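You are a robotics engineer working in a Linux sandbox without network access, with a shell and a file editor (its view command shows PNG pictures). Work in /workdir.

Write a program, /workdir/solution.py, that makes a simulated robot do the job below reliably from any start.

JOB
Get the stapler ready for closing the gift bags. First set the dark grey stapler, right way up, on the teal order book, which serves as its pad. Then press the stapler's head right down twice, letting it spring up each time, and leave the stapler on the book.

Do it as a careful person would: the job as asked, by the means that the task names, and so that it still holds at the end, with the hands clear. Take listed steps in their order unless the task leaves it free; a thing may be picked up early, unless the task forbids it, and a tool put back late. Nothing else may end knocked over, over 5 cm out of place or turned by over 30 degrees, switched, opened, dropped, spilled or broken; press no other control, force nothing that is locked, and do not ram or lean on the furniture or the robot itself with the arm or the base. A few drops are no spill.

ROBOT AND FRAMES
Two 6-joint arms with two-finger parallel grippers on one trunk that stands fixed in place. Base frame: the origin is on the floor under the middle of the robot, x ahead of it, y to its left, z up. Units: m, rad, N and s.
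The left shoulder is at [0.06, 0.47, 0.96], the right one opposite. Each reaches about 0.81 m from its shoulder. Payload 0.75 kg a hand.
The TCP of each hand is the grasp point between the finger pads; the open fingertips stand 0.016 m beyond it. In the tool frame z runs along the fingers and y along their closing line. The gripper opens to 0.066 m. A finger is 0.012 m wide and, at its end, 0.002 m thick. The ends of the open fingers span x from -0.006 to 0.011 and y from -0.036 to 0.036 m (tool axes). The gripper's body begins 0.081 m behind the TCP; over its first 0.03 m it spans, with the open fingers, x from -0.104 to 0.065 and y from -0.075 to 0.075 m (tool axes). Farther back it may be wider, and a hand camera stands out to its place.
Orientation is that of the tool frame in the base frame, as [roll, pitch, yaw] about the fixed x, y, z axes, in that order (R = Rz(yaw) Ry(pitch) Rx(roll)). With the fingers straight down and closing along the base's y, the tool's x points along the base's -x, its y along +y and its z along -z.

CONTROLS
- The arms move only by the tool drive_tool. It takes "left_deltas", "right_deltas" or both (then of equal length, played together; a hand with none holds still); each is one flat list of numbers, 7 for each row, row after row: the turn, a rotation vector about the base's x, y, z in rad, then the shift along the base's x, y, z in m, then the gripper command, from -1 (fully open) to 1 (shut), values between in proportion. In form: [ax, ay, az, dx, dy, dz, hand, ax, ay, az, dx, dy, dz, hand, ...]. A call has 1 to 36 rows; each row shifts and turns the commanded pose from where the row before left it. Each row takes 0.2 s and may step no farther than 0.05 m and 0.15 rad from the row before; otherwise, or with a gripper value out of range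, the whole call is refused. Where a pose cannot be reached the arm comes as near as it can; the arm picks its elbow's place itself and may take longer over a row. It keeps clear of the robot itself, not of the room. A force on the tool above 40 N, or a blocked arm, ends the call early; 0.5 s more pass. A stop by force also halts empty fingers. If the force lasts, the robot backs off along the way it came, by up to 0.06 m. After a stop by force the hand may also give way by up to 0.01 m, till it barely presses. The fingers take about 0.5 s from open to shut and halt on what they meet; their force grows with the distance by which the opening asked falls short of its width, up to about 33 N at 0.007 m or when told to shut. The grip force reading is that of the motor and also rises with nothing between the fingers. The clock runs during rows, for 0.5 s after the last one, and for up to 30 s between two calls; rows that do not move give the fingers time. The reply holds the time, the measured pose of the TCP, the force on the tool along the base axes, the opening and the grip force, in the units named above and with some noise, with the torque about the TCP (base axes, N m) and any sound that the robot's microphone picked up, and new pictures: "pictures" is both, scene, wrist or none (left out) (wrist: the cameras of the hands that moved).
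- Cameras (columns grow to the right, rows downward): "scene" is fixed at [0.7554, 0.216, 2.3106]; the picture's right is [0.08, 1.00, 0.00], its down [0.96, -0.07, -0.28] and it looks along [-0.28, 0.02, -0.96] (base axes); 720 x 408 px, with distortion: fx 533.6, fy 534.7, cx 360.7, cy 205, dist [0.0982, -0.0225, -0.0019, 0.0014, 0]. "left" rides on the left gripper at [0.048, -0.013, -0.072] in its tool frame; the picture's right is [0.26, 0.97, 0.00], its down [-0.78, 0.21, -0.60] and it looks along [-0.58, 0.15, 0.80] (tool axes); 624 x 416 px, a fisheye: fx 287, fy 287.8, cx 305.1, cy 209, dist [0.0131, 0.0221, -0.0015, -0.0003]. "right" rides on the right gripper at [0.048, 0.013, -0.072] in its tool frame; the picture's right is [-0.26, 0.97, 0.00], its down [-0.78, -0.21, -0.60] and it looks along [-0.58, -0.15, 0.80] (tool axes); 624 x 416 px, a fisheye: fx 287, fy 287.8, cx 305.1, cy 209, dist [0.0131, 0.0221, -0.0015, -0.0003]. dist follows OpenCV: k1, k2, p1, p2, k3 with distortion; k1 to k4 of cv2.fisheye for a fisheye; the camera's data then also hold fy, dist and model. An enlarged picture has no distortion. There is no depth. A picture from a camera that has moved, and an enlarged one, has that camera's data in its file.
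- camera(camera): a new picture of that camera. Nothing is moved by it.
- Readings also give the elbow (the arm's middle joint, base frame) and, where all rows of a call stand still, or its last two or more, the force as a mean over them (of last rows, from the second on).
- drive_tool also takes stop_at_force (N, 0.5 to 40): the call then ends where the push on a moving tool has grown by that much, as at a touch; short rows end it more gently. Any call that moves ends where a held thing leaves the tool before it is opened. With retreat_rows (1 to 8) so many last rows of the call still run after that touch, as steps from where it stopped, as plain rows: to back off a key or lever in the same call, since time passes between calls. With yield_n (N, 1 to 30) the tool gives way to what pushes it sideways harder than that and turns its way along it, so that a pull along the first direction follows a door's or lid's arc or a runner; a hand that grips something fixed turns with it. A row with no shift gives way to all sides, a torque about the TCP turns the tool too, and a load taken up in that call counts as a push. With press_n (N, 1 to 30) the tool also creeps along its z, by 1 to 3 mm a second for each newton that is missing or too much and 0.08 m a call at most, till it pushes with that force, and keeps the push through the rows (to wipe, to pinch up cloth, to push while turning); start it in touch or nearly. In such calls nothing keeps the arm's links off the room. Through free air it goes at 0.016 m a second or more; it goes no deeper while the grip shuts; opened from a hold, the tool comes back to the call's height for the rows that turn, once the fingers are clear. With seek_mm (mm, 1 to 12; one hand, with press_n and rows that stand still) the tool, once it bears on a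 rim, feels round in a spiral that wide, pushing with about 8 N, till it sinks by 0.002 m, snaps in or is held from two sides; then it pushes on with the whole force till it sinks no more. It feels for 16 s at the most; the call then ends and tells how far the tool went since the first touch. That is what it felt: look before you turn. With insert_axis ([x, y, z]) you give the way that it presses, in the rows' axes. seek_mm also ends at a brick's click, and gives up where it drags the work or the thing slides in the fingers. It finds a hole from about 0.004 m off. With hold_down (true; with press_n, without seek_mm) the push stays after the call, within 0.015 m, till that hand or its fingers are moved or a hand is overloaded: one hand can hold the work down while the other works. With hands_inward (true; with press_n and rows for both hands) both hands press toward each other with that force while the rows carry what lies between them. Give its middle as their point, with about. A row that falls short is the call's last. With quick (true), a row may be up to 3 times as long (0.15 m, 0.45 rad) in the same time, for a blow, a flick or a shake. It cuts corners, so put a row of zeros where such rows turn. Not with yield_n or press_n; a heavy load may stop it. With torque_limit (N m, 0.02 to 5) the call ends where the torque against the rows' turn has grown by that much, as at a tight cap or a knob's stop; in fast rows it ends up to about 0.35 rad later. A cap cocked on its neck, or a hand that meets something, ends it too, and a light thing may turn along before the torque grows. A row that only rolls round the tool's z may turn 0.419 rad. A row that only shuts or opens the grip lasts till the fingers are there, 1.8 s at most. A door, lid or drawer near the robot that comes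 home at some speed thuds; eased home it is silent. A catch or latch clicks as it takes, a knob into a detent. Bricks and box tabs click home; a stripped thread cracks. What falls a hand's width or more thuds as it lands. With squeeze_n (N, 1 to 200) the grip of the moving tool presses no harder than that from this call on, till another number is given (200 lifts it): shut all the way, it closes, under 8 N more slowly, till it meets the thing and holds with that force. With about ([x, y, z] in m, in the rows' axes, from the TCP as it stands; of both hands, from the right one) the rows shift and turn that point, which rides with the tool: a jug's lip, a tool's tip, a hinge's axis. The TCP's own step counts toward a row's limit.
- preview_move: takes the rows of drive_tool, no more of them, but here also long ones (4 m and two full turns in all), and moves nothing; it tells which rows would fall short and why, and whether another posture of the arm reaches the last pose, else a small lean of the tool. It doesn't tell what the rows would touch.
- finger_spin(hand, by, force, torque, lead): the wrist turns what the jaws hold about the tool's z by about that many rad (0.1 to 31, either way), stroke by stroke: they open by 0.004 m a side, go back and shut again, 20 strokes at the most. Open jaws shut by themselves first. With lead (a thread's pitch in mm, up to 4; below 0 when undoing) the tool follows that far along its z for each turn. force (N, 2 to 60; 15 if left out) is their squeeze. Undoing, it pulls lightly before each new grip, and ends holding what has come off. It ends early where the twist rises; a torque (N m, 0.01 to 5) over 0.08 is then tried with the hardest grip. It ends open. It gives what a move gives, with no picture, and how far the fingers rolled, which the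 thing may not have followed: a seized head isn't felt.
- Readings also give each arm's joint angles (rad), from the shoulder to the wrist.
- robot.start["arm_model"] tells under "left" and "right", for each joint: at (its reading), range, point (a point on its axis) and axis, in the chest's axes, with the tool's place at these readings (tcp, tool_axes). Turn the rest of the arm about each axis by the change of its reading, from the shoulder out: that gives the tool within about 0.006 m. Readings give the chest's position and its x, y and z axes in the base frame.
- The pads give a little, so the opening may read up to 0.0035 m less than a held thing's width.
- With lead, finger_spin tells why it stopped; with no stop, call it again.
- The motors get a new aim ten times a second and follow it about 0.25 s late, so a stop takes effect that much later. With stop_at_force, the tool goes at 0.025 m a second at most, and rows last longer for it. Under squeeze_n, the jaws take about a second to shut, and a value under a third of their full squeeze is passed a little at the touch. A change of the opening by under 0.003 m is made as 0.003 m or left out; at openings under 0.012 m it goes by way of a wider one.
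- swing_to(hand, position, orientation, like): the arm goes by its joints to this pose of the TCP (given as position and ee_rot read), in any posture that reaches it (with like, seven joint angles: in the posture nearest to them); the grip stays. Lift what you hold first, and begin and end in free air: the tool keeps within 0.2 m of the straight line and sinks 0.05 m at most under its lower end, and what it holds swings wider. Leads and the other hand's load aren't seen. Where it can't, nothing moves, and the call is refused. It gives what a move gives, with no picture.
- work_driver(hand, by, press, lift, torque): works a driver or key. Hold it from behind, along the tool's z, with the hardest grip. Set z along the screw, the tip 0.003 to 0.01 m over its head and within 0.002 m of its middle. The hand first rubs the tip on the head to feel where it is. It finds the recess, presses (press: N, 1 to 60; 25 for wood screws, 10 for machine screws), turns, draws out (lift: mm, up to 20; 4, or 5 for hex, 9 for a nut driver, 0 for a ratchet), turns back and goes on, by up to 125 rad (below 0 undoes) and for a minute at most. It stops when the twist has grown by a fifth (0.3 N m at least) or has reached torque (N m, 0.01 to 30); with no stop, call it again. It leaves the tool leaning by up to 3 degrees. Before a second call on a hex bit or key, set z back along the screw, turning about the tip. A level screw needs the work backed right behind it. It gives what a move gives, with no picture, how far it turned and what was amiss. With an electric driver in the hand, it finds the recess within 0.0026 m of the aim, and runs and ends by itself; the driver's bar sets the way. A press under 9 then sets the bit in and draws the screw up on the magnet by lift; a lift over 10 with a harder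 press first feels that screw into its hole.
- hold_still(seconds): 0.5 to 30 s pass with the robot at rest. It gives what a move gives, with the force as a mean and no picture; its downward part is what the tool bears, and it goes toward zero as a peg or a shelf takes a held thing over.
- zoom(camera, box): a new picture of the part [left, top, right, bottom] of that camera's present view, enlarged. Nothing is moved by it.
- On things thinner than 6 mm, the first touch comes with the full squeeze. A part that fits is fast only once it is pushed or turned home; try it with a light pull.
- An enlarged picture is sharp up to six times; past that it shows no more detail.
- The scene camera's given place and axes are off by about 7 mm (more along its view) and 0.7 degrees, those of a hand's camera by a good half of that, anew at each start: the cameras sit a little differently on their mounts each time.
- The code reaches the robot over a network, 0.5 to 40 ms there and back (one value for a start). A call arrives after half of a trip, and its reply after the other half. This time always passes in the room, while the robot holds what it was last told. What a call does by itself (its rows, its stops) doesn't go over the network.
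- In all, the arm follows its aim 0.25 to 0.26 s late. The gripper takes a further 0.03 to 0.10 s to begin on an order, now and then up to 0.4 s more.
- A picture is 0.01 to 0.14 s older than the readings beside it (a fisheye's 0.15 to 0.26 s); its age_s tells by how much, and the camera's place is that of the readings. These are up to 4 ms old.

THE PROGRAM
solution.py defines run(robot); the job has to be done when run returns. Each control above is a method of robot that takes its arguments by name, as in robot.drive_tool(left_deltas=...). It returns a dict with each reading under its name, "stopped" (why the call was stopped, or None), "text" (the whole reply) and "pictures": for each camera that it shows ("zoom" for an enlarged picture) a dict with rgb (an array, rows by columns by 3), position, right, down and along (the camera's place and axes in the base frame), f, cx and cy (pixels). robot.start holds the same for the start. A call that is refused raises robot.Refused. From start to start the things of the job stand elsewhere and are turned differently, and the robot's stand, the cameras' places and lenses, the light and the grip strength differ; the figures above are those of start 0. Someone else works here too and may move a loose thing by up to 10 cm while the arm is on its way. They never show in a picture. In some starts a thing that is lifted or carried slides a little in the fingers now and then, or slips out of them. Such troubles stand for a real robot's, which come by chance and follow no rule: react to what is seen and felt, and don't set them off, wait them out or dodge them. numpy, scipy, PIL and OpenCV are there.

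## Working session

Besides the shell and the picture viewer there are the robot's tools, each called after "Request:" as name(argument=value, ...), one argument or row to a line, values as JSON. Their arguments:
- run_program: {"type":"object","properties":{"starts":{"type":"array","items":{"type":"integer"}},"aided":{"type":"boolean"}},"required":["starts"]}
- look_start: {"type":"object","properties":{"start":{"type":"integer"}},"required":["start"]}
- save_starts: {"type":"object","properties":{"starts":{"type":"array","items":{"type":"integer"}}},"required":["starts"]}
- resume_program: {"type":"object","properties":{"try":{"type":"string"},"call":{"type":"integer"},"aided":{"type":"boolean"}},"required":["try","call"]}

Start 0 reads:
time: 0.0
left_position: [0.2411, 0.6684, 1.1278]
left_ee_rot: [-3.126, -0.017, 3.142]
left_contact_force: [0.5, -0.4, -0.1]
left_wrist_torque: [0.01, -0.01, 0.02]
left_grip_width: 0.0659
left_finger_force: 0.0
left_joint angles: [-0.829, -0.262, 0.0, 1.623, -0.003, 1.803, -0.831]
left_elbow: [0.046, 0.4549, 1.2651]
right_position: [0.2758, -0.0883, 1.1055]
right_ee_rot: [-3.132, -0.009, -3.14]
right_contact_force: [0.6, 0.8, -0.2]
right_wrist_torque: [-0.04, 0.03, 0.01]
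right_grip_width: 0.0659
right_finger_force: 0.0
right_joint angles: [1.054, 0.325, 0.0, 0.977, 0.003, 1.854, 1.054]
right_elbow: [0.135, -0.3379, 1.2252]
chest position: [-0.0001, -0.0001, 0.96]
chest axes: [[1.0, 0.0, 0.0], [0.0, 1.0, 0.0], [0.0, 0.0, 1.0]]
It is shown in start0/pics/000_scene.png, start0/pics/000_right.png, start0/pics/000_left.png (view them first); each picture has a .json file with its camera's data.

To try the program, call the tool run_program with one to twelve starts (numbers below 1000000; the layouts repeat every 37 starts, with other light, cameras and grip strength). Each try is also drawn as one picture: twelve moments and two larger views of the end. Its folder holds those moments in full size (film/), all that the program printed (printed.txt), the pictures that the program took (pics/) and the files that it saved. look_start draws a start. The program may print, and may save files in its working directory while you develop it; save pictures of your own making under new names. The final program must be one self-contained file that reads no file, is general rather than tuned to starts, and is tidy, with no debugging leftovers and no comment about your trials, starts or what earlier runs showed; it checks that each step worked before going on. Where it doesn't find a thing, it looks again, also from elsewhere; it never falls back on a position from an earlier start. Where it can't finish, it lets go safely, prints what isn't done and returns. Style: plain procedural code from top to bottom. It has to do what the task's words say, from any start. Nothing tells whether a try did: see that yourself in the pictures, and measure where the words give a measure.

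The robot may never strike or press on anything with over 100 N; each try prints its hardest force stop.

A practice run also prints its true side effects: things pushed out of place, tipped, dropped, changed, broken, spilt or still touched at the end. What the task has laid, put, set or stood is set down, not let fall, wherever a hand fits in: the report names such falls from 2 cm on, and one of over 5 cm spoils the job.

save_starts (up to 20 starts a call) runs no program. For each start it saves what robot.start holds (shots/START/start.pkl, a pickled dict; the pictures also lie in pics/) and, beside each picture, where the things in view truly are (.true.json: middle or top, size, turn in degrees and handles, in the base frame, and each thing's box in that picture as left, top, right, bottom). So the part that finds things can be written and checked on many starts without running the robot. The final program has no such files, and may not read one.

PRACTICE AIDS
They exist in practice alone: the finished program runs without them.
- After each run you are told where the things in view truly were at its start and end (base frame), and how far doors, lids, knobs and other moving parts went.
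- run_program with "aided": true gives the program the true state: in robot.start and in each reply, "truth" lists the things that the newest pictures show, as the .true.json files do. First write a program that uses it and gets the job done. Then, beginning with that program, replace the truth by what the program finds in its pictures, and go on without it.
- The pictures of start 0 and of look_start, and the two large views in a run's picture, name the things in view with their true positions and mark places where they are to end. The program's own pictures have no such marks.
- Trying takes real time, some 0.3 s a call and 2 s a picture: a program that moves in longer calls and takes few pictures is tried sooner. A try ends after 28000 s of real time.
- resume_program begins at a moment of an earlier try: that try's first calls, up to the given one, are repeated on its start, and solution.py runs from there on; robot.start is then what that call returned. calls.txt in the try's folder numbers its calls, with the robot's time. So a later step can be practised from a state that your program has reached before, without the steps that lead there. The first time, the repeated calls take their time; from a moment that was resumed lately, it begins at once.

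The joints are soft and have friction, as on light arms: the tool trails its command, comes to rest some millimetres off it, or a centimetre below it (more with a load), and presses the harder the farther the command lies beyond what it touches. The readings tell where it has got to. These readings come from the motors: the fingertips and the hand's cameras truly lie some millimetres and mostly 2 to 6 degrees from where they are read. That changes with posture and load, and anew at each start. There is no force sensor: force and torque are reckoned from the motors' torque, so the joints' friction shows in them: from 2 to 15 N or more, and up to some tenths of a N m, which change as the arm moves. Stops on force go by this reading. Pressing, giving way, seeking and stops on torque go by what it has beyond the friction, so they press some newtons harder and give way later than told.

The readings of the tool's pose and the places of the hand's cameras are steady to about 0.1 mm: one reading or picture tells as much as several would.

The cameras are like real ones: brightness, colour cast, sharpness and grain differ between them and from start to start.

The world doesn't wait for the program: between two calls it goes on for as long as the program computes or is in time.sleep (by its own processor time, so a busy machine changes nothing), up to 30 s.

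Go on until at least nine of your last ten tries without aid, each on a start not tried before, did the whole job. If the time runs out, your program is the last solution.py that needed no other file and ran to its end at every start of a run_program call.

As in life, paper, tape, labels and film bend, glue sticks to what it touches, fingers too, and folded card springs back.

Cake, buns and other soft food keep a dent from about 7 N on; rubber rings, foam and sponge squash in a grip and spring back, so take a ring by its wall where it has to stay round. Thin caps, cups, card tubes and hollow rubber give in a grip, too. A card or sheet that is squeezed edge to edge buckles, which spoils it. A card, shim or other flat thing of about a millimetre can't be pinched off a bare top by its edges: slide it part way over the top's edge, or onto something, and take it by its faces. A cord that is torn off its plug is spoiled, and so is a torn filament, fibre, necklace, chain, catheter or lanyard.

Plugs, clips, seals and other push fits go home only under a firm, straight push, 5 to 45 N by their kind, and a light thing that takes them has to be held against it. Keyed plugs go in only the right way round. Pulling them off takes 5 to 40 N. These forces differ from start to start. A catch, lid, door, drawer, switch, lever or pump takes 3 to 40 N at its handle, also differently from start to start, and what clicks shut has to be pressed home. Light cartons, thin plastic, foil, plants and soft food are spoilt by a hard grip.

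```bash
cd /workdir; ls -laR . | head -50; cat start0/pics/*.json; nproc; python3 -V; python3 -c "import cv2, scipy, numpy; print(cv2.__version__, scipy.__version__, numpy.__version__)"; pip list 2>/dev/null | head -50
```

```text
.:
total 16
drwxr-xr-x  4 agent agent 4096 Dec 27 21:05 .
drwxr-xr-x 22 root  root  4096 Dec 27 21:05 ..
drwxr-xr-x  2 agent agent 4096 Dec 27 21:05 pics
drwxr-xr-x  3 agent agent 4096 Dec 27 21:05 start0

./pics:
total 8
drwxr-xr-x 2 agent agent 4096 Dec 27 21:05 .
drwxr-xr-x 4 agent agent 4096 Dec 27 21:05 ..

./start0:
total 12
drwxr-xr-x 3 agent agent 4096 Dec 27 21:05 .
drwxr-xr-x 4 agent agent 4096 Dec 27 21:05 ..
drwxr-xr-x 2 agent agent 4096 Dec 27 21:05 pics

./start0/pics:
total 1140
drwxr-xr-x 2 agent agent   4096 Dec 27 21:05 .
drwxr-xr-x 3 agent agent   4096 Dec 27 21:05 ..
-rw-r--r-- 1 agent agent    276 Jan  1  1970 000_left.json
-rw-r--r-- 1 agent agent 379157 Jan  1  1970 000_left.png
-rw-r--r-- 1 agent agent    274 Jan  1  1970 000_right.json
-rw-r--r-- 1 agent agent 393817 Jan  1  1970 000_right.png
-rw-r--r-- 1 agent agent    275 Jan  1  1970 000_scene.json
-rw-r--r-- 1 agent agent 365164 Jan  1  1970 000_scene.png
{"position": [0.1933, 0.6566, 1.2011], "right": [-0.2569, 0.9664, -0.0115], "down": [0.7853, 0.2156, 0.5804], "along": [0.5634, 0.1401, -0.8142], "f": 287.0, "cx": 305.1, "cy": 209.0, "fy": 287.8, "dist": [0.0131, 0.0221, -0.0015, -0.0003], "model": "fisheye", "age_s": 0.178}{"position": [0.2289, -0.0746, 1.1778], "right": [0.2547, 0.967, -0.0114], "down": [0.7804, -0.1986, 0.593], "along": [0.5711, -0.1599, -0.8051], "f": 287.0, "cx": 305.1, "cy": 209.0, "fy": 287.8, "dist": [0.0131, 0.0221, -0.0015, -0.0003], "model": "fisheye", "age_s": 0.2}{"position": [0.7554, 0.216, 2.3106], "right": [0.0767, 0.9971, 0.0],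 "down": [0.9565, -0.0736, -0.2824], "along": [-0.2816, 0.0217, -0.9593], "f": 533.6, "cx": 360.7, "cy": 205.0, "fy": 534.7, "dist": [0.0982, -0.0225, -0.0019, 0.0014, 0], "model": "radial", "age_s": 0.036}2
Python 3.13.15
4.12.0 1.16.1 2.3.5
```

View /workdir/start0/pics/000_scene.png

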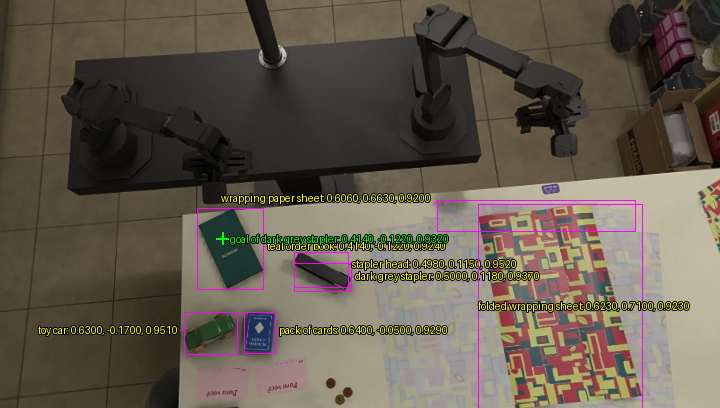

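View /workdir/start0/pics/000_right.png

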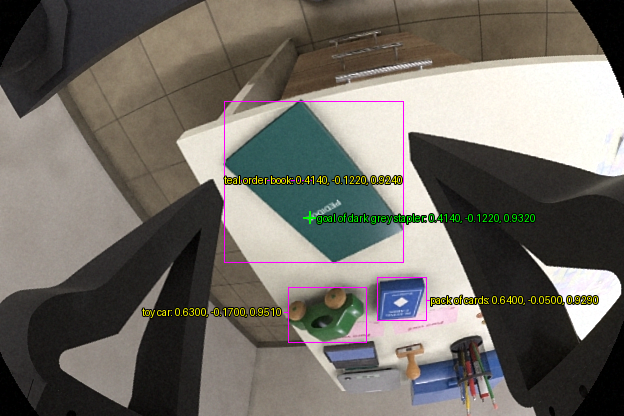

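View /workdir/start0/pics/000_left.png

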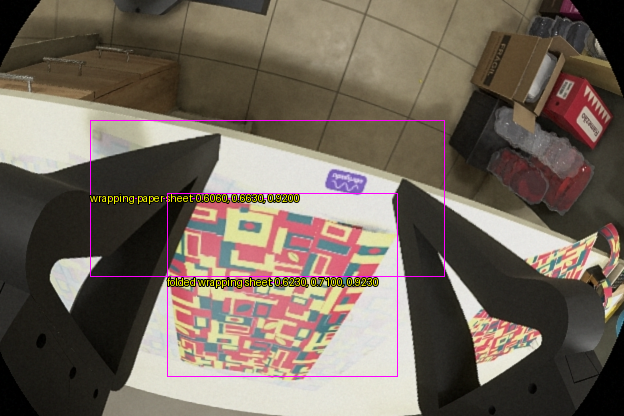

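Request:
save_starts(
  starts=[0,1,2,3,4,5,6,7,8,9,10,11,12,13,14,15,16,17,18,19],
)

```text
shots/0: start.pkl, pics/000_scene.true.json, pics/000_right.true.json, pics/000_left.true.json
shots/1: start.pkl, pics/000_scene.true.json, pics/000_right.true.json, pics/000_left.true.json
shots/2: start.pkl, pics/000_scene.true.json, pics/000_right.true.json, pics/000_left.true.json
shots/3: start.pkl, pics/000_scene.true.json, pics/000_right.true.json, pics/000_left.true.json
shots/4: start.pkl, pics/000_scene.true.json, pics/000_right.true.json, pics/000_left.true.json
shots/5: start.pkl, pics/000_scene.true.json, pics/000_right.true.json, pics/000_left.true.json
shots/6: start.pkl, pics/000_scene.true.json, pics/000_right.true.json, pics/000_left.true.json
shots/7: start.pkl, pics/000_scene.true.json, pics/000_right.true.json, pics/000_left.true.json
shots/8: start.pkl, pics/000_scene.true.json, pics/000_right.true.json, pics/000_left.true.json
shots/9: start.pkl, pics/000_scene.true.json, pics/000_right.true.json, pics/000_left.true.json
shots/10: start.pkl, pics/000_scene.true.json, pics/000_right.true.json, pics/000_left.true.json
shots/11: start.pkl, pics/000_scene.true.json, pics/000_right.true.json, pics/000_left.true.json
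shots/12: start.pkl, pics/000_scene.true.json, pics/000_right.true.json, pics/000_left.true.json
shots/13: start.pkl, pics/000_scene.true.json, pics/000_right.true.json, pics/000_left.true.json
shots/14: start.pkl, pics/000_scene.true.json, pics/000_right.true.json, pics/000_left.true.json
shots/15: start.pkl, pics/000_scene.true.json, pics/000_right.true.json, pics/000_left.true.json
shots/16: start.pkl, pics/000_scene.true.json, pics/000_right.true.json, pics/000_left.true.json
shots/17: start.pkl, pics/000_scene.true.json, pics/000_right.true.json, pics/000_left.true.json
shots/18: start.pkl, pics/000_scene.true.json, pics/000_right.true.json, pics/000_left.true.json
shots/19: start.pkl, pics/000_scene.true.json, pics/000_right.true.json, pics/000_left.true.json
```

```bash
cd /workdir; ls -R shots/0; cat shots/0/pics/*.true.json; python3 -c "
import pickle
d=pickle.load(open('shots/0/start.pkl','rb'))
for k,v in d.items():
    if k=='pictures':
        for c,p in v.items(): print(c,{a:(b if a!='rgb' else b.shape) for a,b in p.items()})
    else: print(k,repr(v))
"
```

```text
shots/0:
pics
start.pkl

shots/0/pics:
000_left.json
000_left.png
000_left.true.json
000_right.json
000_right.png
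000_right.true.json
000_scene.json
000_scene.png
000_scene.true.json
{"time_s": 0.0, "things": [{"name": "dark grey stapler", "centre": [0.5, 0.118, 0.937], "size": [0.038, 0.15, 0.035], "yaw": -32.0, "tilt": 0, "foot_top_z": [0.92, 0.955]}, {"name": "teal order book", "centre": [0.414, -0.122, 0.924], "size": [0.102, 0.19, 0.009], "yaw": -67.0, "tilt": 0, "foot_top_z": [0.92, 0.929]}, {"name": "stapler head", "centre": [0.498, 0.115, 0.952], "moves": "turns", "axis": [0.85, -0.53, 0.0], "pivot": [0.532, 0.169, 0.939], "now": -0.0, "shut_open": [0.0, 8.0]}, {"name": "toy car", "centre": [0.63, -0.17, 0.951], "size": [0.125, 0.062, 0.062], "yaw": -70.0, "tilt": 0, "foot_top_z": [0.92, 0.982]}, {"name": "pack of cards", "centre": [0.64, -0.05, 0.929], "size": [0.066, 0.092, 0.019], "yaw": -98.0, "tilt": 0, "foot_top_z": [0.92, 0.939]}, {"name": "wrapping paper sheet", "centre": [0.606, 0.663, 0.92], "corners": [[0.879, 0.882, 0.92], [0.404, 0.949, 0.92], [0.333, 0.444, 0.923], [0.808, 0.377, 0.92]], "top_z": 0.923, "own_corners": [[0.404, 0.949, 0.92], [0.333, 0.444, 0.923], [0.808, 0.377, 0.92], [0.879, 0.882, 0.92]], "lies_open": 1.0, "box": [90, 120, 444, 276]}, {"name": "folded wrapping sheet", "centre": [0.623, 0.71, 0.923], "corners": [[0.867, 0.568, 0.921], [0.859, 0.848, 0.921], [0.379, 0.835, 0.921], [0.387, 0.555, 0.922]], "top_z": 0.929, "own_corners": [[0.382, 0.738, 0.922], [0.38, 0.793, 0.921], [0.86, 0.807, 0.922], [0.862, 0.751, 0.922]], "lies_open": 0.47, "box": [167, 193, 397, 376]}]}{"time_s": 0.0, "things": [{"name": "dark grey stapler", "centre": [0.5, 0.118, 0.937], "size": [0.038, 0.15, 0.035], "yaw": -32.0, "tilt": 0, "foot_top_z": [0.92, 0.955]}, {"name": "teal order book", "centre": [0.414, -0.122, 0.924], "size": [0.102, 0.19, 0.009], "yaw": -67.0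, "tilt": 0, "foot_top_z": [0.92, 0.929], "box": [224, 101, 403, 262]}, {"name": "stapler head", "centre": [0.498, 0.115, 0.952], "moves": "turns", "axis": [0.85, -0.53, 0.0], "pivot": [0.532, 0.169, 0.939], "now": -0.0, "shut_open": [0.0, 8.0]}, {"name": "toy car", "centre": [0.63, -0.17, 0.951], "size": [0.125, 0.062, 0.062], "yaw": -70.0, "tilt": 0, "foot_top_z": [0.92, 0.982], "box": [288, 287, 366, 342]}, {"name": "pack of cards", "centre": [0.64, -0.05, 0.929], "size": [0.066, 0.092, 0.019], "yaw": -98.0, "tilt": 0, "foot_top_z": [0.92, 0.939], "box": [377, 277, 426, 320]}, {"name": "wrapping paper sheet", "centre": [0.606, 0.663, 0.92], "corners": [[0.879, 0.882, 0.92], [0.404, 0.949, 0.92], [0.333, 0.444, 0.923], [0.808, 0.377, 0.92]], "top_z": 0.923, "own_corners": [[0.404, 0.949, 0.92], [0.333, 0.444, 0.923], [0.808, 0.377, 0.92], [0.879, 0.882, 0.92]], "lies_open": 1.0}, {"name": "folded wrapping sheet", "centre": [0.623, 0.71, 0.923], "corners": [[0.867, 0.568, 0.921], [0.859, 0.848, 0.921], [0.379, 0.835, 0.921], [0.387, 0.555, 0.922]], "top_z": 0.929, "own_corners": [[0.382, 0.738, 0.922], [0.38, 0.793, 0.921], [0.86, 0.807, 0.922], [0.862, 0.751, 0.922]], "lies_open": 0.47}]}{"time_s": 0.0, "things": [{"name": "dark grey stapler", "centre": [0.5, 0.118, 0.937], "size": [0.038, 0.15, 0.035], "yaw": -32.0, "tilt": 0, "foot_top_z": [0.92, 0.955], "box": [294, 263, 351, 291]}, {"name": "teal order book", "centre": [0.414, -0.122, 0.924], "size": [0.102, 0.19, 0.009], "yaw": -67.0, "tilt": 0, "foot_top_z": [0.92, 0.929], "box": [197, 208, 263, 289]}, {"name": "stapler head", "centre": [0.498, 0.115, 0.952], "moves": "turns", "axis": [0.85, -0.53, 0.0], "pivot": [0.532, 0.169, 0.939], "now": -0.0, "shut_open": [0.0, 8.0], "box": [294, 252, 348, 287]}, {"name": "toy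 car", "centre": [0.63, -0.17, 0.951], "size": [0.125, 0.062, 0.062], "yaw": -70.0, "tilt": 0, "foot_top_z": [0.92, 0.982], "box": [184, 312, 237, 354]}, {"name": "pack of cards", "centre": [0.64, -0.05, 0.929], "size": [0.066, 0.092, 0.019], "yaw": -98.0, "tilt": 0, "foot_top_z": [0.92, 0.939], "box": [244, 312, 275, 353]}, {"name": "wrapping paper sheet", "centre": [0.606, 0.663, 0.92], "corners": [[0.879, 0.882, 0.92], [0.404, 0.949, 0.92], [0.333, 0.444, 0.923], [0.808, 0.377, 0.92]], "top_z": 0.923, "own_corners": [[0.404, 0.949, 0.92], [0.333, 0.444, 0.923], [0.808, 0.377, 0.92], [0.879, 0.882, 0.92]], "lies_open": 1.0, "box": [437, 200, 635, 231]}, {"name": "folded wrapping sheet", "centre": [0.623, 0.71, 0.923], "corners": [[0.867, 0.568, 0.921], [0.859, 0.848, 0.921], [0.379, 0.835, 0.921], [0.387, 0.555, 0.922]], "top_z": 0.929, "own_corners": [[0.382, 0.738, 0.922], [0.38, 0.793, 0.921], [0.86, 0.807, 0.922], [0.862, 0.751, 0.922]], "lies_open": 0.47, "box": [478, 204, 642, 411]}]}stopped None
text 'time: 0.0\nleft_position: [0.2411, 0.6684, 1.1278]\nleft_ee_rot: [-3.126, -0.017, 3.142]\nleft_contact_force: [0.5, -0.4, -0.1]\nleft_wrist_torque: [0.01, -0.01, 0.02]\nleft_grip_width: 0.0659\nleft_finger_force: 0.0\nleft_joint angles: [-0.829, -0.262, 0.0, 1.623, -0.003, 1.803, -0.831]\nleft_elbow: [0.046, 0.4549, 1.2651]\nright_position: [0.2758, -0.0883, 1.1055]\nright_ee_rot: [-3.132, -0.009, -3.14]\nright_contact_force: [0.6, 0.8, -0.2]\nright_wrist_torque: [-0.04, 0.03, 0.01]\nright_grip_width: 0.0659\nright_finger_force: 0.0\nright_joint angles: [1.054, 0.325, 0.0, 0.977, 0.003, 1.854, 1.054]\nright_elbow: [0.135, -0.3379, 1.2252]\nchest position: [-0.0001, -0.0001, 0.96]\nchest axes: [[1.0, 0.0, 0.0], [0.0, 1.0, 0.0], [0.0, 0.0, 1.0]]'
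time 0.0
left_position [0.2411, 0.6684, 1.1278]
left_ee_rot [-3.126, -0.017, 3.142]
left_contact_force [0.5, -0.4, -0.1]
left_wrist_torque [0.01, -0.01, 0.02]
left_grip_width 0.0659
left_finger_force 0.0
left_joint angles [-0.829, -0.262, 0.0, 1.623, -0.003, 1.803, -0.831]
left_elbow [0.046, 0.4549, 1.2651]
right_position [0.2758, -0.0883, 1.1055]
right_ee_rot [-3.132, -0.009, -3.14]
right_contact_force [0.6, 0.8, -0.2]
right_wrist_torque [-0.04, 0.03, 0.01]
right_grip_width 0.0659
right_finger_force 0.0
right_joint angles [1.054, 0.325, 0.0, 0.977, 0.003, 1.854, 1.054]
right_elbow [0.135, -0.3379, 1.2252]
chest position [-0.0001, -0.0001, 0.96]
chest axes [[1.0, 0.0, 0.0], [0.0, 1.0, 0.0], [0.0, 0.0, 1.0]]
scene {'position': array([0.7554, 0.216 , 2.3106]), 'right': array([0.0767, 0.9971, 0.    ]), 'down': array([ 0.9565, -0.0736, -0.2824]), 'along': array([-0.2816,  0.0217, -0.9593]), 'f': 533.6, 'cx': 360.7, 'cy': 205.0, 'fy': 534.7, 'dist': array([ 0.0982, -0.0225, -0.0019,  0.0014,  0.    ]), 'model': 'radial', 'age_s': 0.036, 'rgb': (408, 720, 3)}
right {'position': array([ 0.2289, -0.0746,  1.1778]), 'right': array([ 0.2547,  0.967 , -0.0114]), 'down': array([ 0.7804, -0.1986,  0.593 ]), 'along': array([ 0.5711, -0.1599, -0.8051]), 'f': 287.0, 'cx': 305.1, 'cy': 209.0, 'fy': 287.8, 'dist': array([ 0.0131,  0.0221, -0.0015, -0.0003]), 'model': 'fisheye', 'age_s': 0.2, 'rgb': (416, 624, 3)}
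left {'position': array([0.1933, 0.6566, 1.2011]), 'right': array([-0.2569,  0.9664, -0.0115]), 'down': array([0.7853, 0.2156, 0.5804]), 'along': array([ 0.5634,  0.1401, -0.8142]), 'f': 287.0, 'cx': 305.1, 'cy': 209.0, 'fy': 287.8, 'dist': array([ 0.0131,  0.0221, -0.0015, -0.0003]), 'model': 'fisheye', 'age_s': 0.178, 'rgb': (416, 624, 3)}
arm_model {'left': {'at': [-0.82938, -0.26197, 0.0, 1.62385, -0.00297, 1.80362, -0.83008], 'range': [[-3.05433, 3.05433], [-1.81514, 1.22173], [0.0, 0.0], [0.03491, 3.10669], [-3.05433, 3.05433], [-1.8326, 2.19911], [-3.05433, 3.05433]], 'point': [[0.06, 0.47, -0.0481], [0.06, 0.47, 0.0], [0.06, 0.47, 0.0], [0.0464, 0.4551, 0.3052], [0.1785, 0.5994, 0.3467], [0.2446, 0.6716, 0.3674], [0.2426, 0.6699, 0.2627]], 'axis': [[0.0, 0.0, -1.0], [-0.7375, 0.6753, 0.0], [0.0, 0.0, 0.0], [-0.7375, 0.6753, 0.0], [-0.6606, -0.7215, -0.2074], [-0.7379, 0.6749, 0.003], [0.0183, 0.0156, 0.9997]], 'slides': [False, False, False, False, False, False, False], 'tcp': [0.241, 0.6684, 0.1677], 'tool_axes': [[-0.9998, -0.0007, 0.0175], [-0.001, 0.9999, -0.0156], [-0.0175, -0.0156, -0.9997]]}, 'right': {'at': [1.05488, 0.32393, 0.0, 0.97738, 0.00367, 1.85337, 1.05366], 'range': [[-3.05433, 3.05433], [-1.81514, 1.22173], [0.0, 0.0], [0.03491, 3.10669], [-3.05433, 3.05433], [-1.8326, 2.19911], [-3.05433, 3.05433]], 'point': [[0.06, -0.47, -0.048], [0.06, -0.47, 0.0], [0.06, -0.47, 0.0], [0.135, -0.3378, 0.2654], [0.2301, -0.1702, 0.3187], [0.2776, -0.0863, 0.3453], [0.2766, -0.0873, 0.2406]], 'axis': [[0.0, 0.0, 1.0], [-0.8698, 0.4933, 0.0], [0.0, 0.0, 0.0], [-0.8698, 0.4933, 0.0], [0.4755, 0.8384, 0.2663], [-0.8703, 0.4925, 0.0036], [-0.0094, -0.0095, -0.9999]], 'slides': [False, False, False, False, False, False, False], 'tcp': [0.2758, -0.0882, 0.1456], 'tool_axes':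 [[-1.0, -0.0014, 0.0087], [-0.0015, 1.0, -0.0095], [-0.0087, -0.0095, -0.9999]]}}
```

Request:
save_starts(
  starts=[20,21,22,23,24,25,26,27,28,29,30,31,32,33,34,35,36],
)

```text
shots/20: start.pkl, pics/000_scene.true.json, pics/000_right.true.json, pics/000_left.true.json
shots/21: start.pkl, pics/000_scene.true.json, pics/000_right.true.json, pics/000_left.true.json
shots/22: start.pkl, pics/000_scene.true.json, pics/000_right.true.json, pics/000_left.true.json
shots/23: start.pkl, pics/000_scene.true.json, pics/000_right.true.json, pics/000_left.true.json
shots/24: start.pkl, pics/000_scene.true.json, pics/000_right.true.json, pics/000_left.true.json
shots/25: start.pkl, pics/000_scene.true.json, pics/000_right.true.json, pics/000_left.true.json
shots/26: start.pkl, pics/000_scene.true.json, pics/000_right.true.json, pics/000_left.true.json
shots/27: start.pkl, pics/000_scene.true.json, pics/000_right.true.json, pics/000_left.true.json
shots/28: start.pkl, pics/000_scene.true.json, pics/000_right.true.json, pics/000_left.true.json
shots/29: start.pkl, pics/000_scene.true.json, pics/000_right.true.json, pics/000_left.true.json
shots/30: start.pkl, pics/000_scene.true.json, pics/000_right.true.json, pics/000_left.true.json
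shots/31: start.pkl, pics/000_scene.true.json, pics/000_right.true.json, pics/000_left.true.json
shots/32: start.pkl, pics/000_scene.true.json, pics/000_right.true.json, pics/000_left.true.json
shots/33: start.pkl, pics/000_scene.true.json, pics/000_right.true.json, pics/000_left.true.json
shots/34: start.pkl, pics/000_scene.true.json, pics/000_right.true.json, pics/000_left.true.json
shots/35: start.pkl, pics/000_scene.true.json, pics/000_right.true.json, pics/000_left.true.json
shots/36: start.pkl, pics/000_scene.true.json, pics/000_right.true.json, pics/000_left.true.json
```

```bash
cd /workdir; mkdir -p dev; cat > dev/summ.py <<'E'
import pickle,json,glob,numpy as np
for s in range(37):
    try: d=pickle.load(open(f'shots/{s}/start.pkl','rb'))
    except: continue
    t=json.load(open(f'shots/{s}/pics/000_scene.true.json'))['things']
    T={x['name']:x for x in t}
    st=T['dark grey stapler'];b=T['teal order book'];h=T['stapler head']
    print(s,'S',st['centre'],st['size'],st['yaw'],'B',b['centre'],b['size'],b['yaw'],'piv',h['pivot'],h['shut_open'], 'cam',d['pictures']['scene']['position'],d['chest position'], [n for n in T if n not in('dark grey stapler','teal order book','stapler head')])
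E
python3 dev/summ.py
```

```text
0 S [0.5, 0.118, 0.937] [0.038, 0.15, 0.035] -32.0 B [0.414, -0.122, 0.924] [0.102, 0.19, 0.009] -67.0 piv [0.532, 0.169, 0.939] [0.0, 8.0] cam [0.7554 0.216  2.3106] [-0.0001, -0.0001, 0.96] ['toy car', 'pack of cards', 'wrapping paper sheet', 'folded wrapping sheet']
1 S [0.447, 0.094, 0.937] [0.038, 0.15, 0.035] 116.0 B [0.497, -0.095, 0.924] [0.102, 0.19, 0.009] 68.0 piv [0.393, 0.068, 0.939] [0.0, 8.0] cam [ 0.6248 -0.0337  1.8065] [-0.0, -0.0, 0.96] []
2 S [0.477, 0.073, 0.937] [0.038, 0.15, 0.035] -157.0 B [0.441, -0.122, 0.924] [0.102, 0.19, 0.009] -102.0 piv [0.501, 0.018, 0.939] [0.0, 8.0] cam [0.4751 0.0073 1.8219] [0.0002, -0.0, 0.9601] ['toy car', 'pack of cards']
3 S [0.377, 0.172, 0.937] [0.038, 0.15, 0.035] 81.0 B [0.373, -0.039, 0.924] [0.102, 0.19, 0.009] 71.0 piv [0.318, 0.181, 0.939] [0.0, 8.0] cam [ 0.482  -0.1071  1.7867] [0.0, 0.0002, 0.96] ['pack of cards', 'toy car', 'wrapping paper sheet']
4 S [0.326, 0.177, 0.937] [0.038, 0.15, 0.035] -180.0 B [0.375, 0.005, 0.924] [0.102, 0.19, 0.009] 90.0 piv [0.326, 0.117, 0.939] [0.0, 8.0] cam [-0.1071  0.1662  2.1849] [0.0001, -0.0, 0.9601] ['wrapping paper sheet', 'pack of cards', 'coin']
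5 S [0.626, 0.231, 0.937] [0.038, 0.15, 0.035] 94.0 B [0.486, -0.057, 0.924] [0.102, 0.19, 0.009] 164.0 piv [0.566, 0.227, 0.939] [0.0, 8.0] cam [0.7206 0.1787 2.0003] [-0.0, 0.0001, 0.9598] ['toy car', 'wrapping paper sheet', 'folded wrapping sheet', 'pack of cards']
6 S [0.539, 0.069, 0.937] [0.038, 0.15, 0.035] 141.0 B [0.49, -0.135, 0.924] [0.102, 0.19, 0.009] 3.0 piv [0.501, 0.023, 0.939] [0.0, 8.0] cam [ 0.5885 -0.1634  1.7749] [0.0001, 0.0, 0.9599] ['pack of cards', 'toy car']
7 S [0.405, 0.029, 0.937] [0.038, 0.15, 0.035] 48.0 B [0.479, -0.156, 0.924] [0.102, 0.19, 0.009] -9.0 piv [0.36, 0.069, 0.939] [0.0, 8.0] cam [0.5051 0.183  1.7804] [-0.0001, -0.0001, 0.96] ['toy car', 'pack of cards']
8 S [0.438, 0.215, 0.937] [0.038, 0.15, 0.035] -171.0 B [0.458, 0.043, 0.924] [0.102, 0.19, 0.009] 85.0 piv [0.447, 0.156, 0.939] [0.0, 8.0] cam [0.3417 0.1557 1.8938] [-0.0001, 0.0003, 0.9601] []
9 S [0.483, 0.162, 0.937] [0.038, 0.15, 0.035] 61.0 B [0.513, -0.061, 0.924] [0.102, 0.19, 0.009] -80.0 piv [0.43, 0.191, 0.939] [0.0, 8.0] cam [ 0.6703 -0.1245  1.7698] [0.0, 0.0, 0.9602] ['pack of cards', 'toy car']
10 S [0.513, 0.186, 0.937] [0.038, 0.15, 0.035] 70.0 B [0.478, -0.061, 0.924] [0.102, 0.19, 0.009] -26.0 piv [0.457, 0.206, 0.939] [0.0, 8.0] cam [ 0.5924 -0.131   1.7969] [0.0001, -0.0, 0.9602] ['toy car', 'pack of cards']
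11 S [0.466, 0.151, 0.937] [0.038, 0.15, 0.035] 28.0 B [0.473, -0.044, 0.924] [0.102, 0.19, 0.009] -24.0 piv [0.438, 0.204, 0.939] [0.0, 8.0] cam [ 0.7609 -0.0033  2.1205] [-0.0002, 0.0, 0.9599] ['toy car', 'pack of cards']
12 S [0.618, 0.209, 0.937] [0.038, 0.15, 0.035] 94.0 B [0.402, -0.029, 0.924] [0.102, 0.19, 0.009] -16.0 piv [0.558, 0.205, 0.939] [0.0, 8.0] cam [0.6652 0.1671 1.8184] [-0.0001, 0.0001, 0.9599] ['pack of cards', 'toy car', 'wrapping paper sheet']
13 S [0.417, 0.112, 0.937] [0.038, 0.15, 0.035] -48.0 B [0.396, -0.052, 0.924] [0.102, 0.19, 0.009] 103.0 piv [0.461, 0.152, 0.939] [0.0, 8.0] cam [0.4841 0.1464 1.7921] [-0.0002, -0.0001, 0.96] ['toy car', 'pack of cards']
14 S [0.477, 0.087, 0.937] [0.038, 0.15, 0.035] 108.0 B [0.412, -0.135, 0.924] [0.102, 0.19, 0.009] -151.0 piv [0.42, 0.068, 0.939] [0.0, 8.0] cam [0.7074 0.0425 2.1013] [0.0001, 0.0003, 0.9599] ['toy car', 'pack of cards']
15 S [0.53, 0.104, 0.937] [0.038, 0.15, 0.035] 144.0 B [0.434, -0.086, 0.924] [0.102, 0.19, 0.009] -68.0 piv [0.495, 0.055, 0.939] [0.0, 8.0] cam [0.8799 0.1908 2.2885] [0.0001, 0.0001, 0.96] ['wrapping paper sheet', 'folded wrapping sheet', 'toy car', 'pack of cards']
16 S [0.481, 0.113, 0.937] [0.038, 0.15, 0.035] -74.0 B [0.413, -0.13, 0.924] [0.102, 0.19, 0.009] 180.0 piv [0.539, 0.129, 0.939] [0.0, 8.0] cam [0.0621 0.3072 1.9962] [-0.0, -0.0, 0.9601] ['wrapping paper sheet', 'folded wrapping sheet', 'toy car', 'pack of cards']
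17 S [0.581, 0.15, 0.937] [0.038, 0.15, 0.035] -176.0 B [0.441, -0.022, 0.924] [0.102, 0.19, 0.009] -149.0 piv [0.585, 0.09, 0.939] [0.0, 8.0] cam [0.2914 0.2291 1.7833] [-0.0002, -0.0001, 0.96] ['toy car', 'pack of cards']
18 S [0.387, 0.164, 0.937] [0.038, 0.15, 0.035] 148.0 B [0.375, -0.121, 0.924] [0.102, 0.19, 0.009] -178.0 piv [0.356, 0.113, 0.939] [0.0, 8.0] cam [ 0.5365 -0.0879  1.7927] [-0.0001, 0.0001, 0.96] ['toy car', 'pack of cards']
19 S [0.549, 0.134, 0.937] [0.038, 0.15, 0.035] 168.0 B [0.381, -0.01, 0.924] [0.102, 0.19, 0.009] -52.0 piv [0.536, 0.075, 0.939] [0.0, 8.0] cam [0.6201 0.0217 1.7445] [-0.0001, 0.0001, 0.9601] ['toy car', 'pack of cards']
20 S [0.374, 0.203, 0.937] [0.038, 0.15, 0.035] -145.0 B [0.446, -0.034, 0.924] [0.102, 0.19, 0.009] 109.0 piv [0.408, 0.154, 0.939] [0.0, 8.0] cam [ 0.4881 -0.2848  1.888 ] [0.0001, 0.0001, 0.96] []
21 S [0.566, 0.024, 0.937] [0.038, 0.15, 0.035] -155.0 B [0.419, -0.192, 0.924] [0.102, 0.19, 0.009] -21.0 piv [0.591, -0.031, 0.939] [0.0, 8.0] cam [0.6645 0.2868 2.0194] [0.0001, -0.0, 0.9602] ['folded wrapping sheet', 'wrapping paper sheet', 'toy car', 'pack of cards']
22 S [0.566, 0.121, 0.937] [0.038, 0.15, 0.035] -132.0 B [0.415, -0.042, 0.924] [0.102, 0.19, 0.009] 83.0 piv [0.611, 0.081, 0.939] [0.0, 8.0] cam [0.5996 0.1535 1.7668] [-0.0002, 0.0, 0.9599] ['toy car', 'pack of cards']
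23 S [0.449, -0.008, 0.937] [0.038, 0.15, 0.035] 85.0 B [0.352, -0.133, 0.924] [0.102, 0.19, 0.009] -67.0 piv [0.389, -0.002, 0.939] [0.0, 8.0] cam [ 0.4754 -0.1577  1.7668] [0.0001, 0.0001, 0.9601] ['toy car', 'pack of cards']
24 S [0.485, 0.106, 0.937] [0.038, 0.15, 0.035] 95.0 B [0.447, -0.046, 0.924] [0.102, 0.19, 0.009] 141.0 piv [0.425, 0.101, 0.939] [0.0, 8.0] cam [0.6802 0.3351 2.0793] [-0.0, 0.0001, 0.9601] ['pack of cards', 'toy car']
25 S [0.454, 0.102, 0.937] [0.038, 0.15, 0.035] -77.0 B [0.458, -0.066, 0.924] [0.102, 0.19, 0.009] -57.0 piv [0.513, 0.115, 0.939] [0.0, 8.0] cam [0.5647 0.1103 1.7972] [-0.0002, 0.0001, 0.9599] ['pack of cards', 'toy car']
26 S [0.426, 0.141, 0.937] [0.038, 0.15, 0.035] -143.0 B [0.501, -0.061, 0.924] [0.102, 0.19, 0.009] -35.0 piv [0.462, 0.093, 0.939] [0.0, 8.0] cam [ 0.5021 -0.1629  1.8229] [-0.0, 0.0, 0.9599] ['toy car']
27 S [0.487, -0.045, 0.937] [0.038, 0.15, 0.035] -161.0 B [0.419, -0.203, 0.924] [0.102, 0.19, 0.009] 88.0 piv [0.507, -0.102, 0.939] [0.0, 8.0] cam [ 0.565  -0.2879  1.7454] [-0.0, 0.0001, 0.96] ['toy car', 'pack of cards']
28 S [0.52, 0.093, 0.937] [0.038, 0.15, 0.035] -142.0 B [0.355, -0.184, 0.924] [0.102, 0.19, 0.009] -5.0 piv [0.557, 0.046, 0.939] [0.0, 8.0] cam [0.4715 0.3076 2.0116] [-0.0, 0.0, 0.96] ['pack of cards', 'toy car', 'wrapping paper sheet', 'folded wrapping sheet']
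29 S [0.555, 0.165, 0.937] [0.038, 0.15, 0.035] 150.0 B [0.439, -0.096, 0.924] [0.102, 0.19, 0.009] -127.0 piv [0.525, 0.113, 0.939] [0.0, 8.0] cam [ 0.5311 -0.2242  1.7811] [-0.0, -0.0, 0.9599] ['toy car', 'pack of cards']
30 S [0.508, 0.075, 0.937] [0.038, 0.15, 0.035] -97.0 B [0.424, -0.164, 0.924] [0.102, 0.19, 0.009] 135.0 piv [0.568, 0.067, 0.939] [0.0, 8.0] cam [0.5885 0.0518 1.8017] [0.0001, -0.0001, 0.9599] ['pack of cards', 'toy car']
31 S [0.431, 0.116, 0.937] [0.038, 0.15, 0.035] -40.0 B [0.519, -0.082, 0.924] [0.102, 0.19, 0.009] -29.0 piv [0.469, 0.162, 0.939] [0.0, 8.0] cam [ 0.1268 -0.1407  1.7978] [-0.0, -0.0001, 0.9599] ['toy car']
32 S [0.535, -0.041, 0.937] [0.038, 0.15, 0.035] 36.0 B [0.39, -0.271, 0.924] [0.102, 0.19, 0.009] 61.0 piv [0.5, 0.008, 0.939] [0.0, 8.0] cam [ 0.2223 -0.1392  2.167 ] [-0.0, -0.0, 0.9602] ['pack of cards', 'toy car']
33 S [0.386, 0.16, 0.937] [0.038, 0.15, 0.035] 55.0 B [0.402, -0.009, 0.924] [0.102, 0.19, 0.009] -95.0 piv [0.337, 0.195, 0.939] [0.0, 8.0] cam [0.3817 0.1307 1.8038] [0.0001, -0.0001, 0.9601] ['pack of cards', 'toy car']
34 S [0.352, 0.162, 0.937] [0.038, 0.15, 0.035] -59.0 B [0.384, 0.004, 0.924] [0.102, 0.19, 0.009] 70.0 piv [0.403, 0.193, 0.939] [0.0, 8.0] cam [0.5202 0.112  1.7827] [0.0001, 0.0001, 0.9601] ['toy car', 'pack of cards']
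35 S [0.343, 0.141, 0.937] [0.038, 0.15, 0.035] 19.0 B [0.415, -0.082, 0.924] [0.102, 0.19, 0.009] 21.0 piv [0.324, 0.198, 0.939] [0.0, 8.0] cam [ 0.3199 -0.0791  2.2127] [-0.0001, -0.0001, 0.96] ['toy car', 'pack of cards', 'coin']
36 S [0.388, 0.179, 0.937] [0.038, 0.15, 0.035] -67.0 B [0.449, -0.115, 0.924] [0.102, 0.19, 0.009] -177.0 piv [0.443, 0.203, 0.939] [0.0, 8.0] cam [0.5892 0.0516 1.8179] [0.0, -0.0, 0.9601] ['toy car', 'pack of cards']
```

```bash
cd /workdir; cat > dev/mont.py <<'E'
import pickle,numpy as np,cv2,sys
def mont(ims,cols):
    h=max(i.shape[0] for i in ims);w=max(i.shape[1] for i in ims)
    rows=(len(ims)+cols-1)//cols
    M=np.zeros((rows*h,cols*w,3),np.uint8)
    for k,i in enumerate(ims):
        M[k//cols*h:k//cols*h+i.shape[0],k%cols*w:k%cols*w+i.shape[1]]=i
    return M
if __name__=='__main__':
    for n,rg in enumerate([range(0,9),range(9,18),range(18,27),range(27,37)]):
        ims=[]
        for s in rg:
            d=pickle.load(open(f'shots/{s}/start.pkl','rb'))
            im=d['pictures']['scene']['rgb'][:,:,::-1].copy()
            cv2.putText(im,str(s),(5,25),0,0.9,(0,255,255),2);ims.append(im)
            print(s,im.shape,d['pictures']['scene']['f'],d['pictures']['right']['rgb'].shape,d['pictures']['right']['f'],d['pictures']['right']['model'],d['left_position'],d['right_position'])
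        cv2.imwrite(f'dev/m{n}.png',mont(ims,3))
E
python3 dev/mont.py
```

```text
0 (408, 720, 3) 533.6 (416, 624, 3) 287.0 fisheye [0.2411, 0.6684, 1.1278] [0.2758, -0.0883, 1.1055]
1 (408, 720, 3) 470.5 (416, 624, 3) 287.0 fisheye [0.3128, 0.1665, 1.1059] [0.2715, -0.1012, 1.1395]
2 (408, 720, 3) 533.6 (416, 624, 3) 287.0 fisheye [0.3116, 0.169, 1.1064] [0.3131, -0.1658, 1.1061]
3 (408, 720, 3) 488.1 (416, 624, 3) 287.0 fisheye [0.334, 0.2518, 1.1067] [0.2876, -0.0399, 1.1052]
4 (408, 720, 3) 533.6 (416, 624, 3) 287.0 fisheye [0.3584, 0.307, 1.1073] [0.3006, -0.4697, 1.1584]
5 (408, 720, 3) 507.8 (416, 624, 3) 287.0 fisheye [0.2621, 0.7698, 1.1047] [0.2844, -0.0578, 1.1055]
6 (408, 720, 3) 476.6 (416, 624, 3) 287.0 fisheye [0.2576, 0.1338, 1.1455] [0.2664, -0.1148, 1.1058]
7 (408, 720, 3) 533.6 (416, 624, 3) 287.0 fisheye [0.2677, 0.1115, 1.1066] [0.2599, -0.1291, 1.1389]
8 (408, 720, 3) 533.6 (416, 624, 3) 287.0 fisheye [0.2955, 0.2961, 1.1075] [0.3004, -0.4697, 1.158]
9 (408, 720, 3) 446.9 (416, 624, 3) 287.0 fisheye [0.2935, 0.1985, 1.1063] [0.2882, -0.038, 1.105]
10 (408, 720, 3) 484.0 (416, 624, 3) 287.0 fisheye [0.3546, 0.2779, 1.1068] [0.2814, -0.0722, 1.1054]
11 (408, 720, 3) 533.6 (416, 624, 3) 287.0 fisheye [0.334, 0.2525, 1.1072] [0.2798, -0.0755, 1.1056]
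12 (408, 720, 3) 533.6 (416, 624, 3) 287.0 fisheye [0.3736, 0.3072, 1.1069] [0.2854, -0.0515, 1.1046]
13 (408, 720, 3) 533.6 (416, 624, 3) 287.0 fisheye [0.2924, 0.2002, 1.1068] [0.2725, -0.0994, 1.1057]
14 (408, 720, 3) 533.6 (416, 624, 3) 287.0 fisheye [0.2649, 0.1191, 1.1064] [0.2643, -0.1183, 1.1069]
15 (408, 720, 3) 533.6 (416, 624, 3) 287.0 fisheye [0.3074, 0.739, 1.095] [0.2729, -0.0977, 1.106]
16 (408, 720, 3) 532.1 (416, 624, 3) 287.0 fisheye [0.31, 0.7366, 1.0948] [0.2645, -0.1186, 1.1065]
17 (408, 720, 3) 533.6 (416, 624, 3) 287.0 fisheye [0.3331, 0.2537, 1.1068] [0.2868, -0.0432, 1.1057]
18 (408, 720, 3) 481.6 (416, 624, 3) 287.0 fisheye [0.2924, 0.2007, 1.1071] [0.2786, -0.0794, 1.1058]
19 (408, 720, 3) 478.4 (416, 624, 3) 287.0 fisheye [0.3023, 0.1853, 1.1072] [0.2854, -0.0522, 1.1049]
20 (408, 720, 3) 533.6 (416, 624, 3) 287.0 fisheye [0.2796, 0.2185, 1.135] [0.3006, -0.4703, 1.1581]
21 (408, 720, 3) 533.6 (416, 624, 3) 287.0 fisheye [0.3501, 0.6917, 1.0952] [0.3033, -0.1828, 1.1067]
22 (408, 720, 3) 465.3 (416, 624, 3) 287.0 fisheye [0.308, 0.1754, 1.1058] [0.2777, -0.0829, 1.105]
23 (408, 720, 3) 533.6 (416, 624, 3) 287.0 fisheye [0.2766, 0.0894, 1.106] [0.261, -0.1269, 1.1066]
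24 (408, 720, 3) 533.6 (416, 624, 3) 287.0 fisheye [0.2923, 0.2003, 1.1298] [0.2722, -0.1003, 1.1065]
25 (408, 720, 3) 533.6 (416, 624, 3) 287.0 fisheye [0.2982, 0.1921, 1.107] [0.2694, -0.1079, 1.1066]
26 (408, 720, 3) 464.8 (416, 624, 3) 287.0 fisheye [0.2972, 0.1934, 1.107] [0.2734, -0.0956, 1.1061]
27 (408, 720, 3) 499.4 (416, 624, 3) 287.0 fisheye [0.2873, 0.0442, 1.1053] [0.3002, -0.1892, 1.1466]
28 (408, 720, 3) 533.6 (416, 624, 3) 287.0 fisheye [0.2571, 0.6525, 1.1281] [0.272, -0.0997, 1.1061]
29 (408, 720, 3) 477.2 (416, 624, 3) 287.0 fisheye [0.2826, 0.2141, 1.1438] [0.2804, -0.0754, 1.106]
30 (408, 720, 3) 533.6 (416, 624, 3) 287.0 fisheye [0.3142, 0.1647, 1.1058] [0.2613, -0.1262, 1.1345]
31 (408, 720, 3) 533.6 (416, 624, 3) 287.0 fisheye [0.2943, 0.1968, 1.1069] [0.278, -0.0827, 1.1057]
32 (408, 720, 3) 533.6 (416, 624, 3) 287.0 fisheye [0.2805, 0.0759, 1.1052] [0.294, -0.1972, 1.1074]
33 (408, 720, 3) 533.6 (416, 624, 3) 287.0 fisheye [0.2897, 0.2041, 1.1072] [0.2882, -0.0364, 1.1051]
34 (408, 720, 3) 533.6 (416, 624, 3) 287.0 fisheye [0.2893, 0.2047, 1.1069] [0.2886, -0.0301, 1.1041]
35 (408, 720, 3) 533.6 (416, 624, 3) 287.0 fisheye [0.331, 0.2558, 1.1067] [0.2879, -0.0358, 1.105]
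36 (408, 720, 3) 533.6 (416, 624, 3) 287.0 fisheye [0.3299, 0.2572, 1.1071] [0.2809, -0.0719, 1.1054]
```

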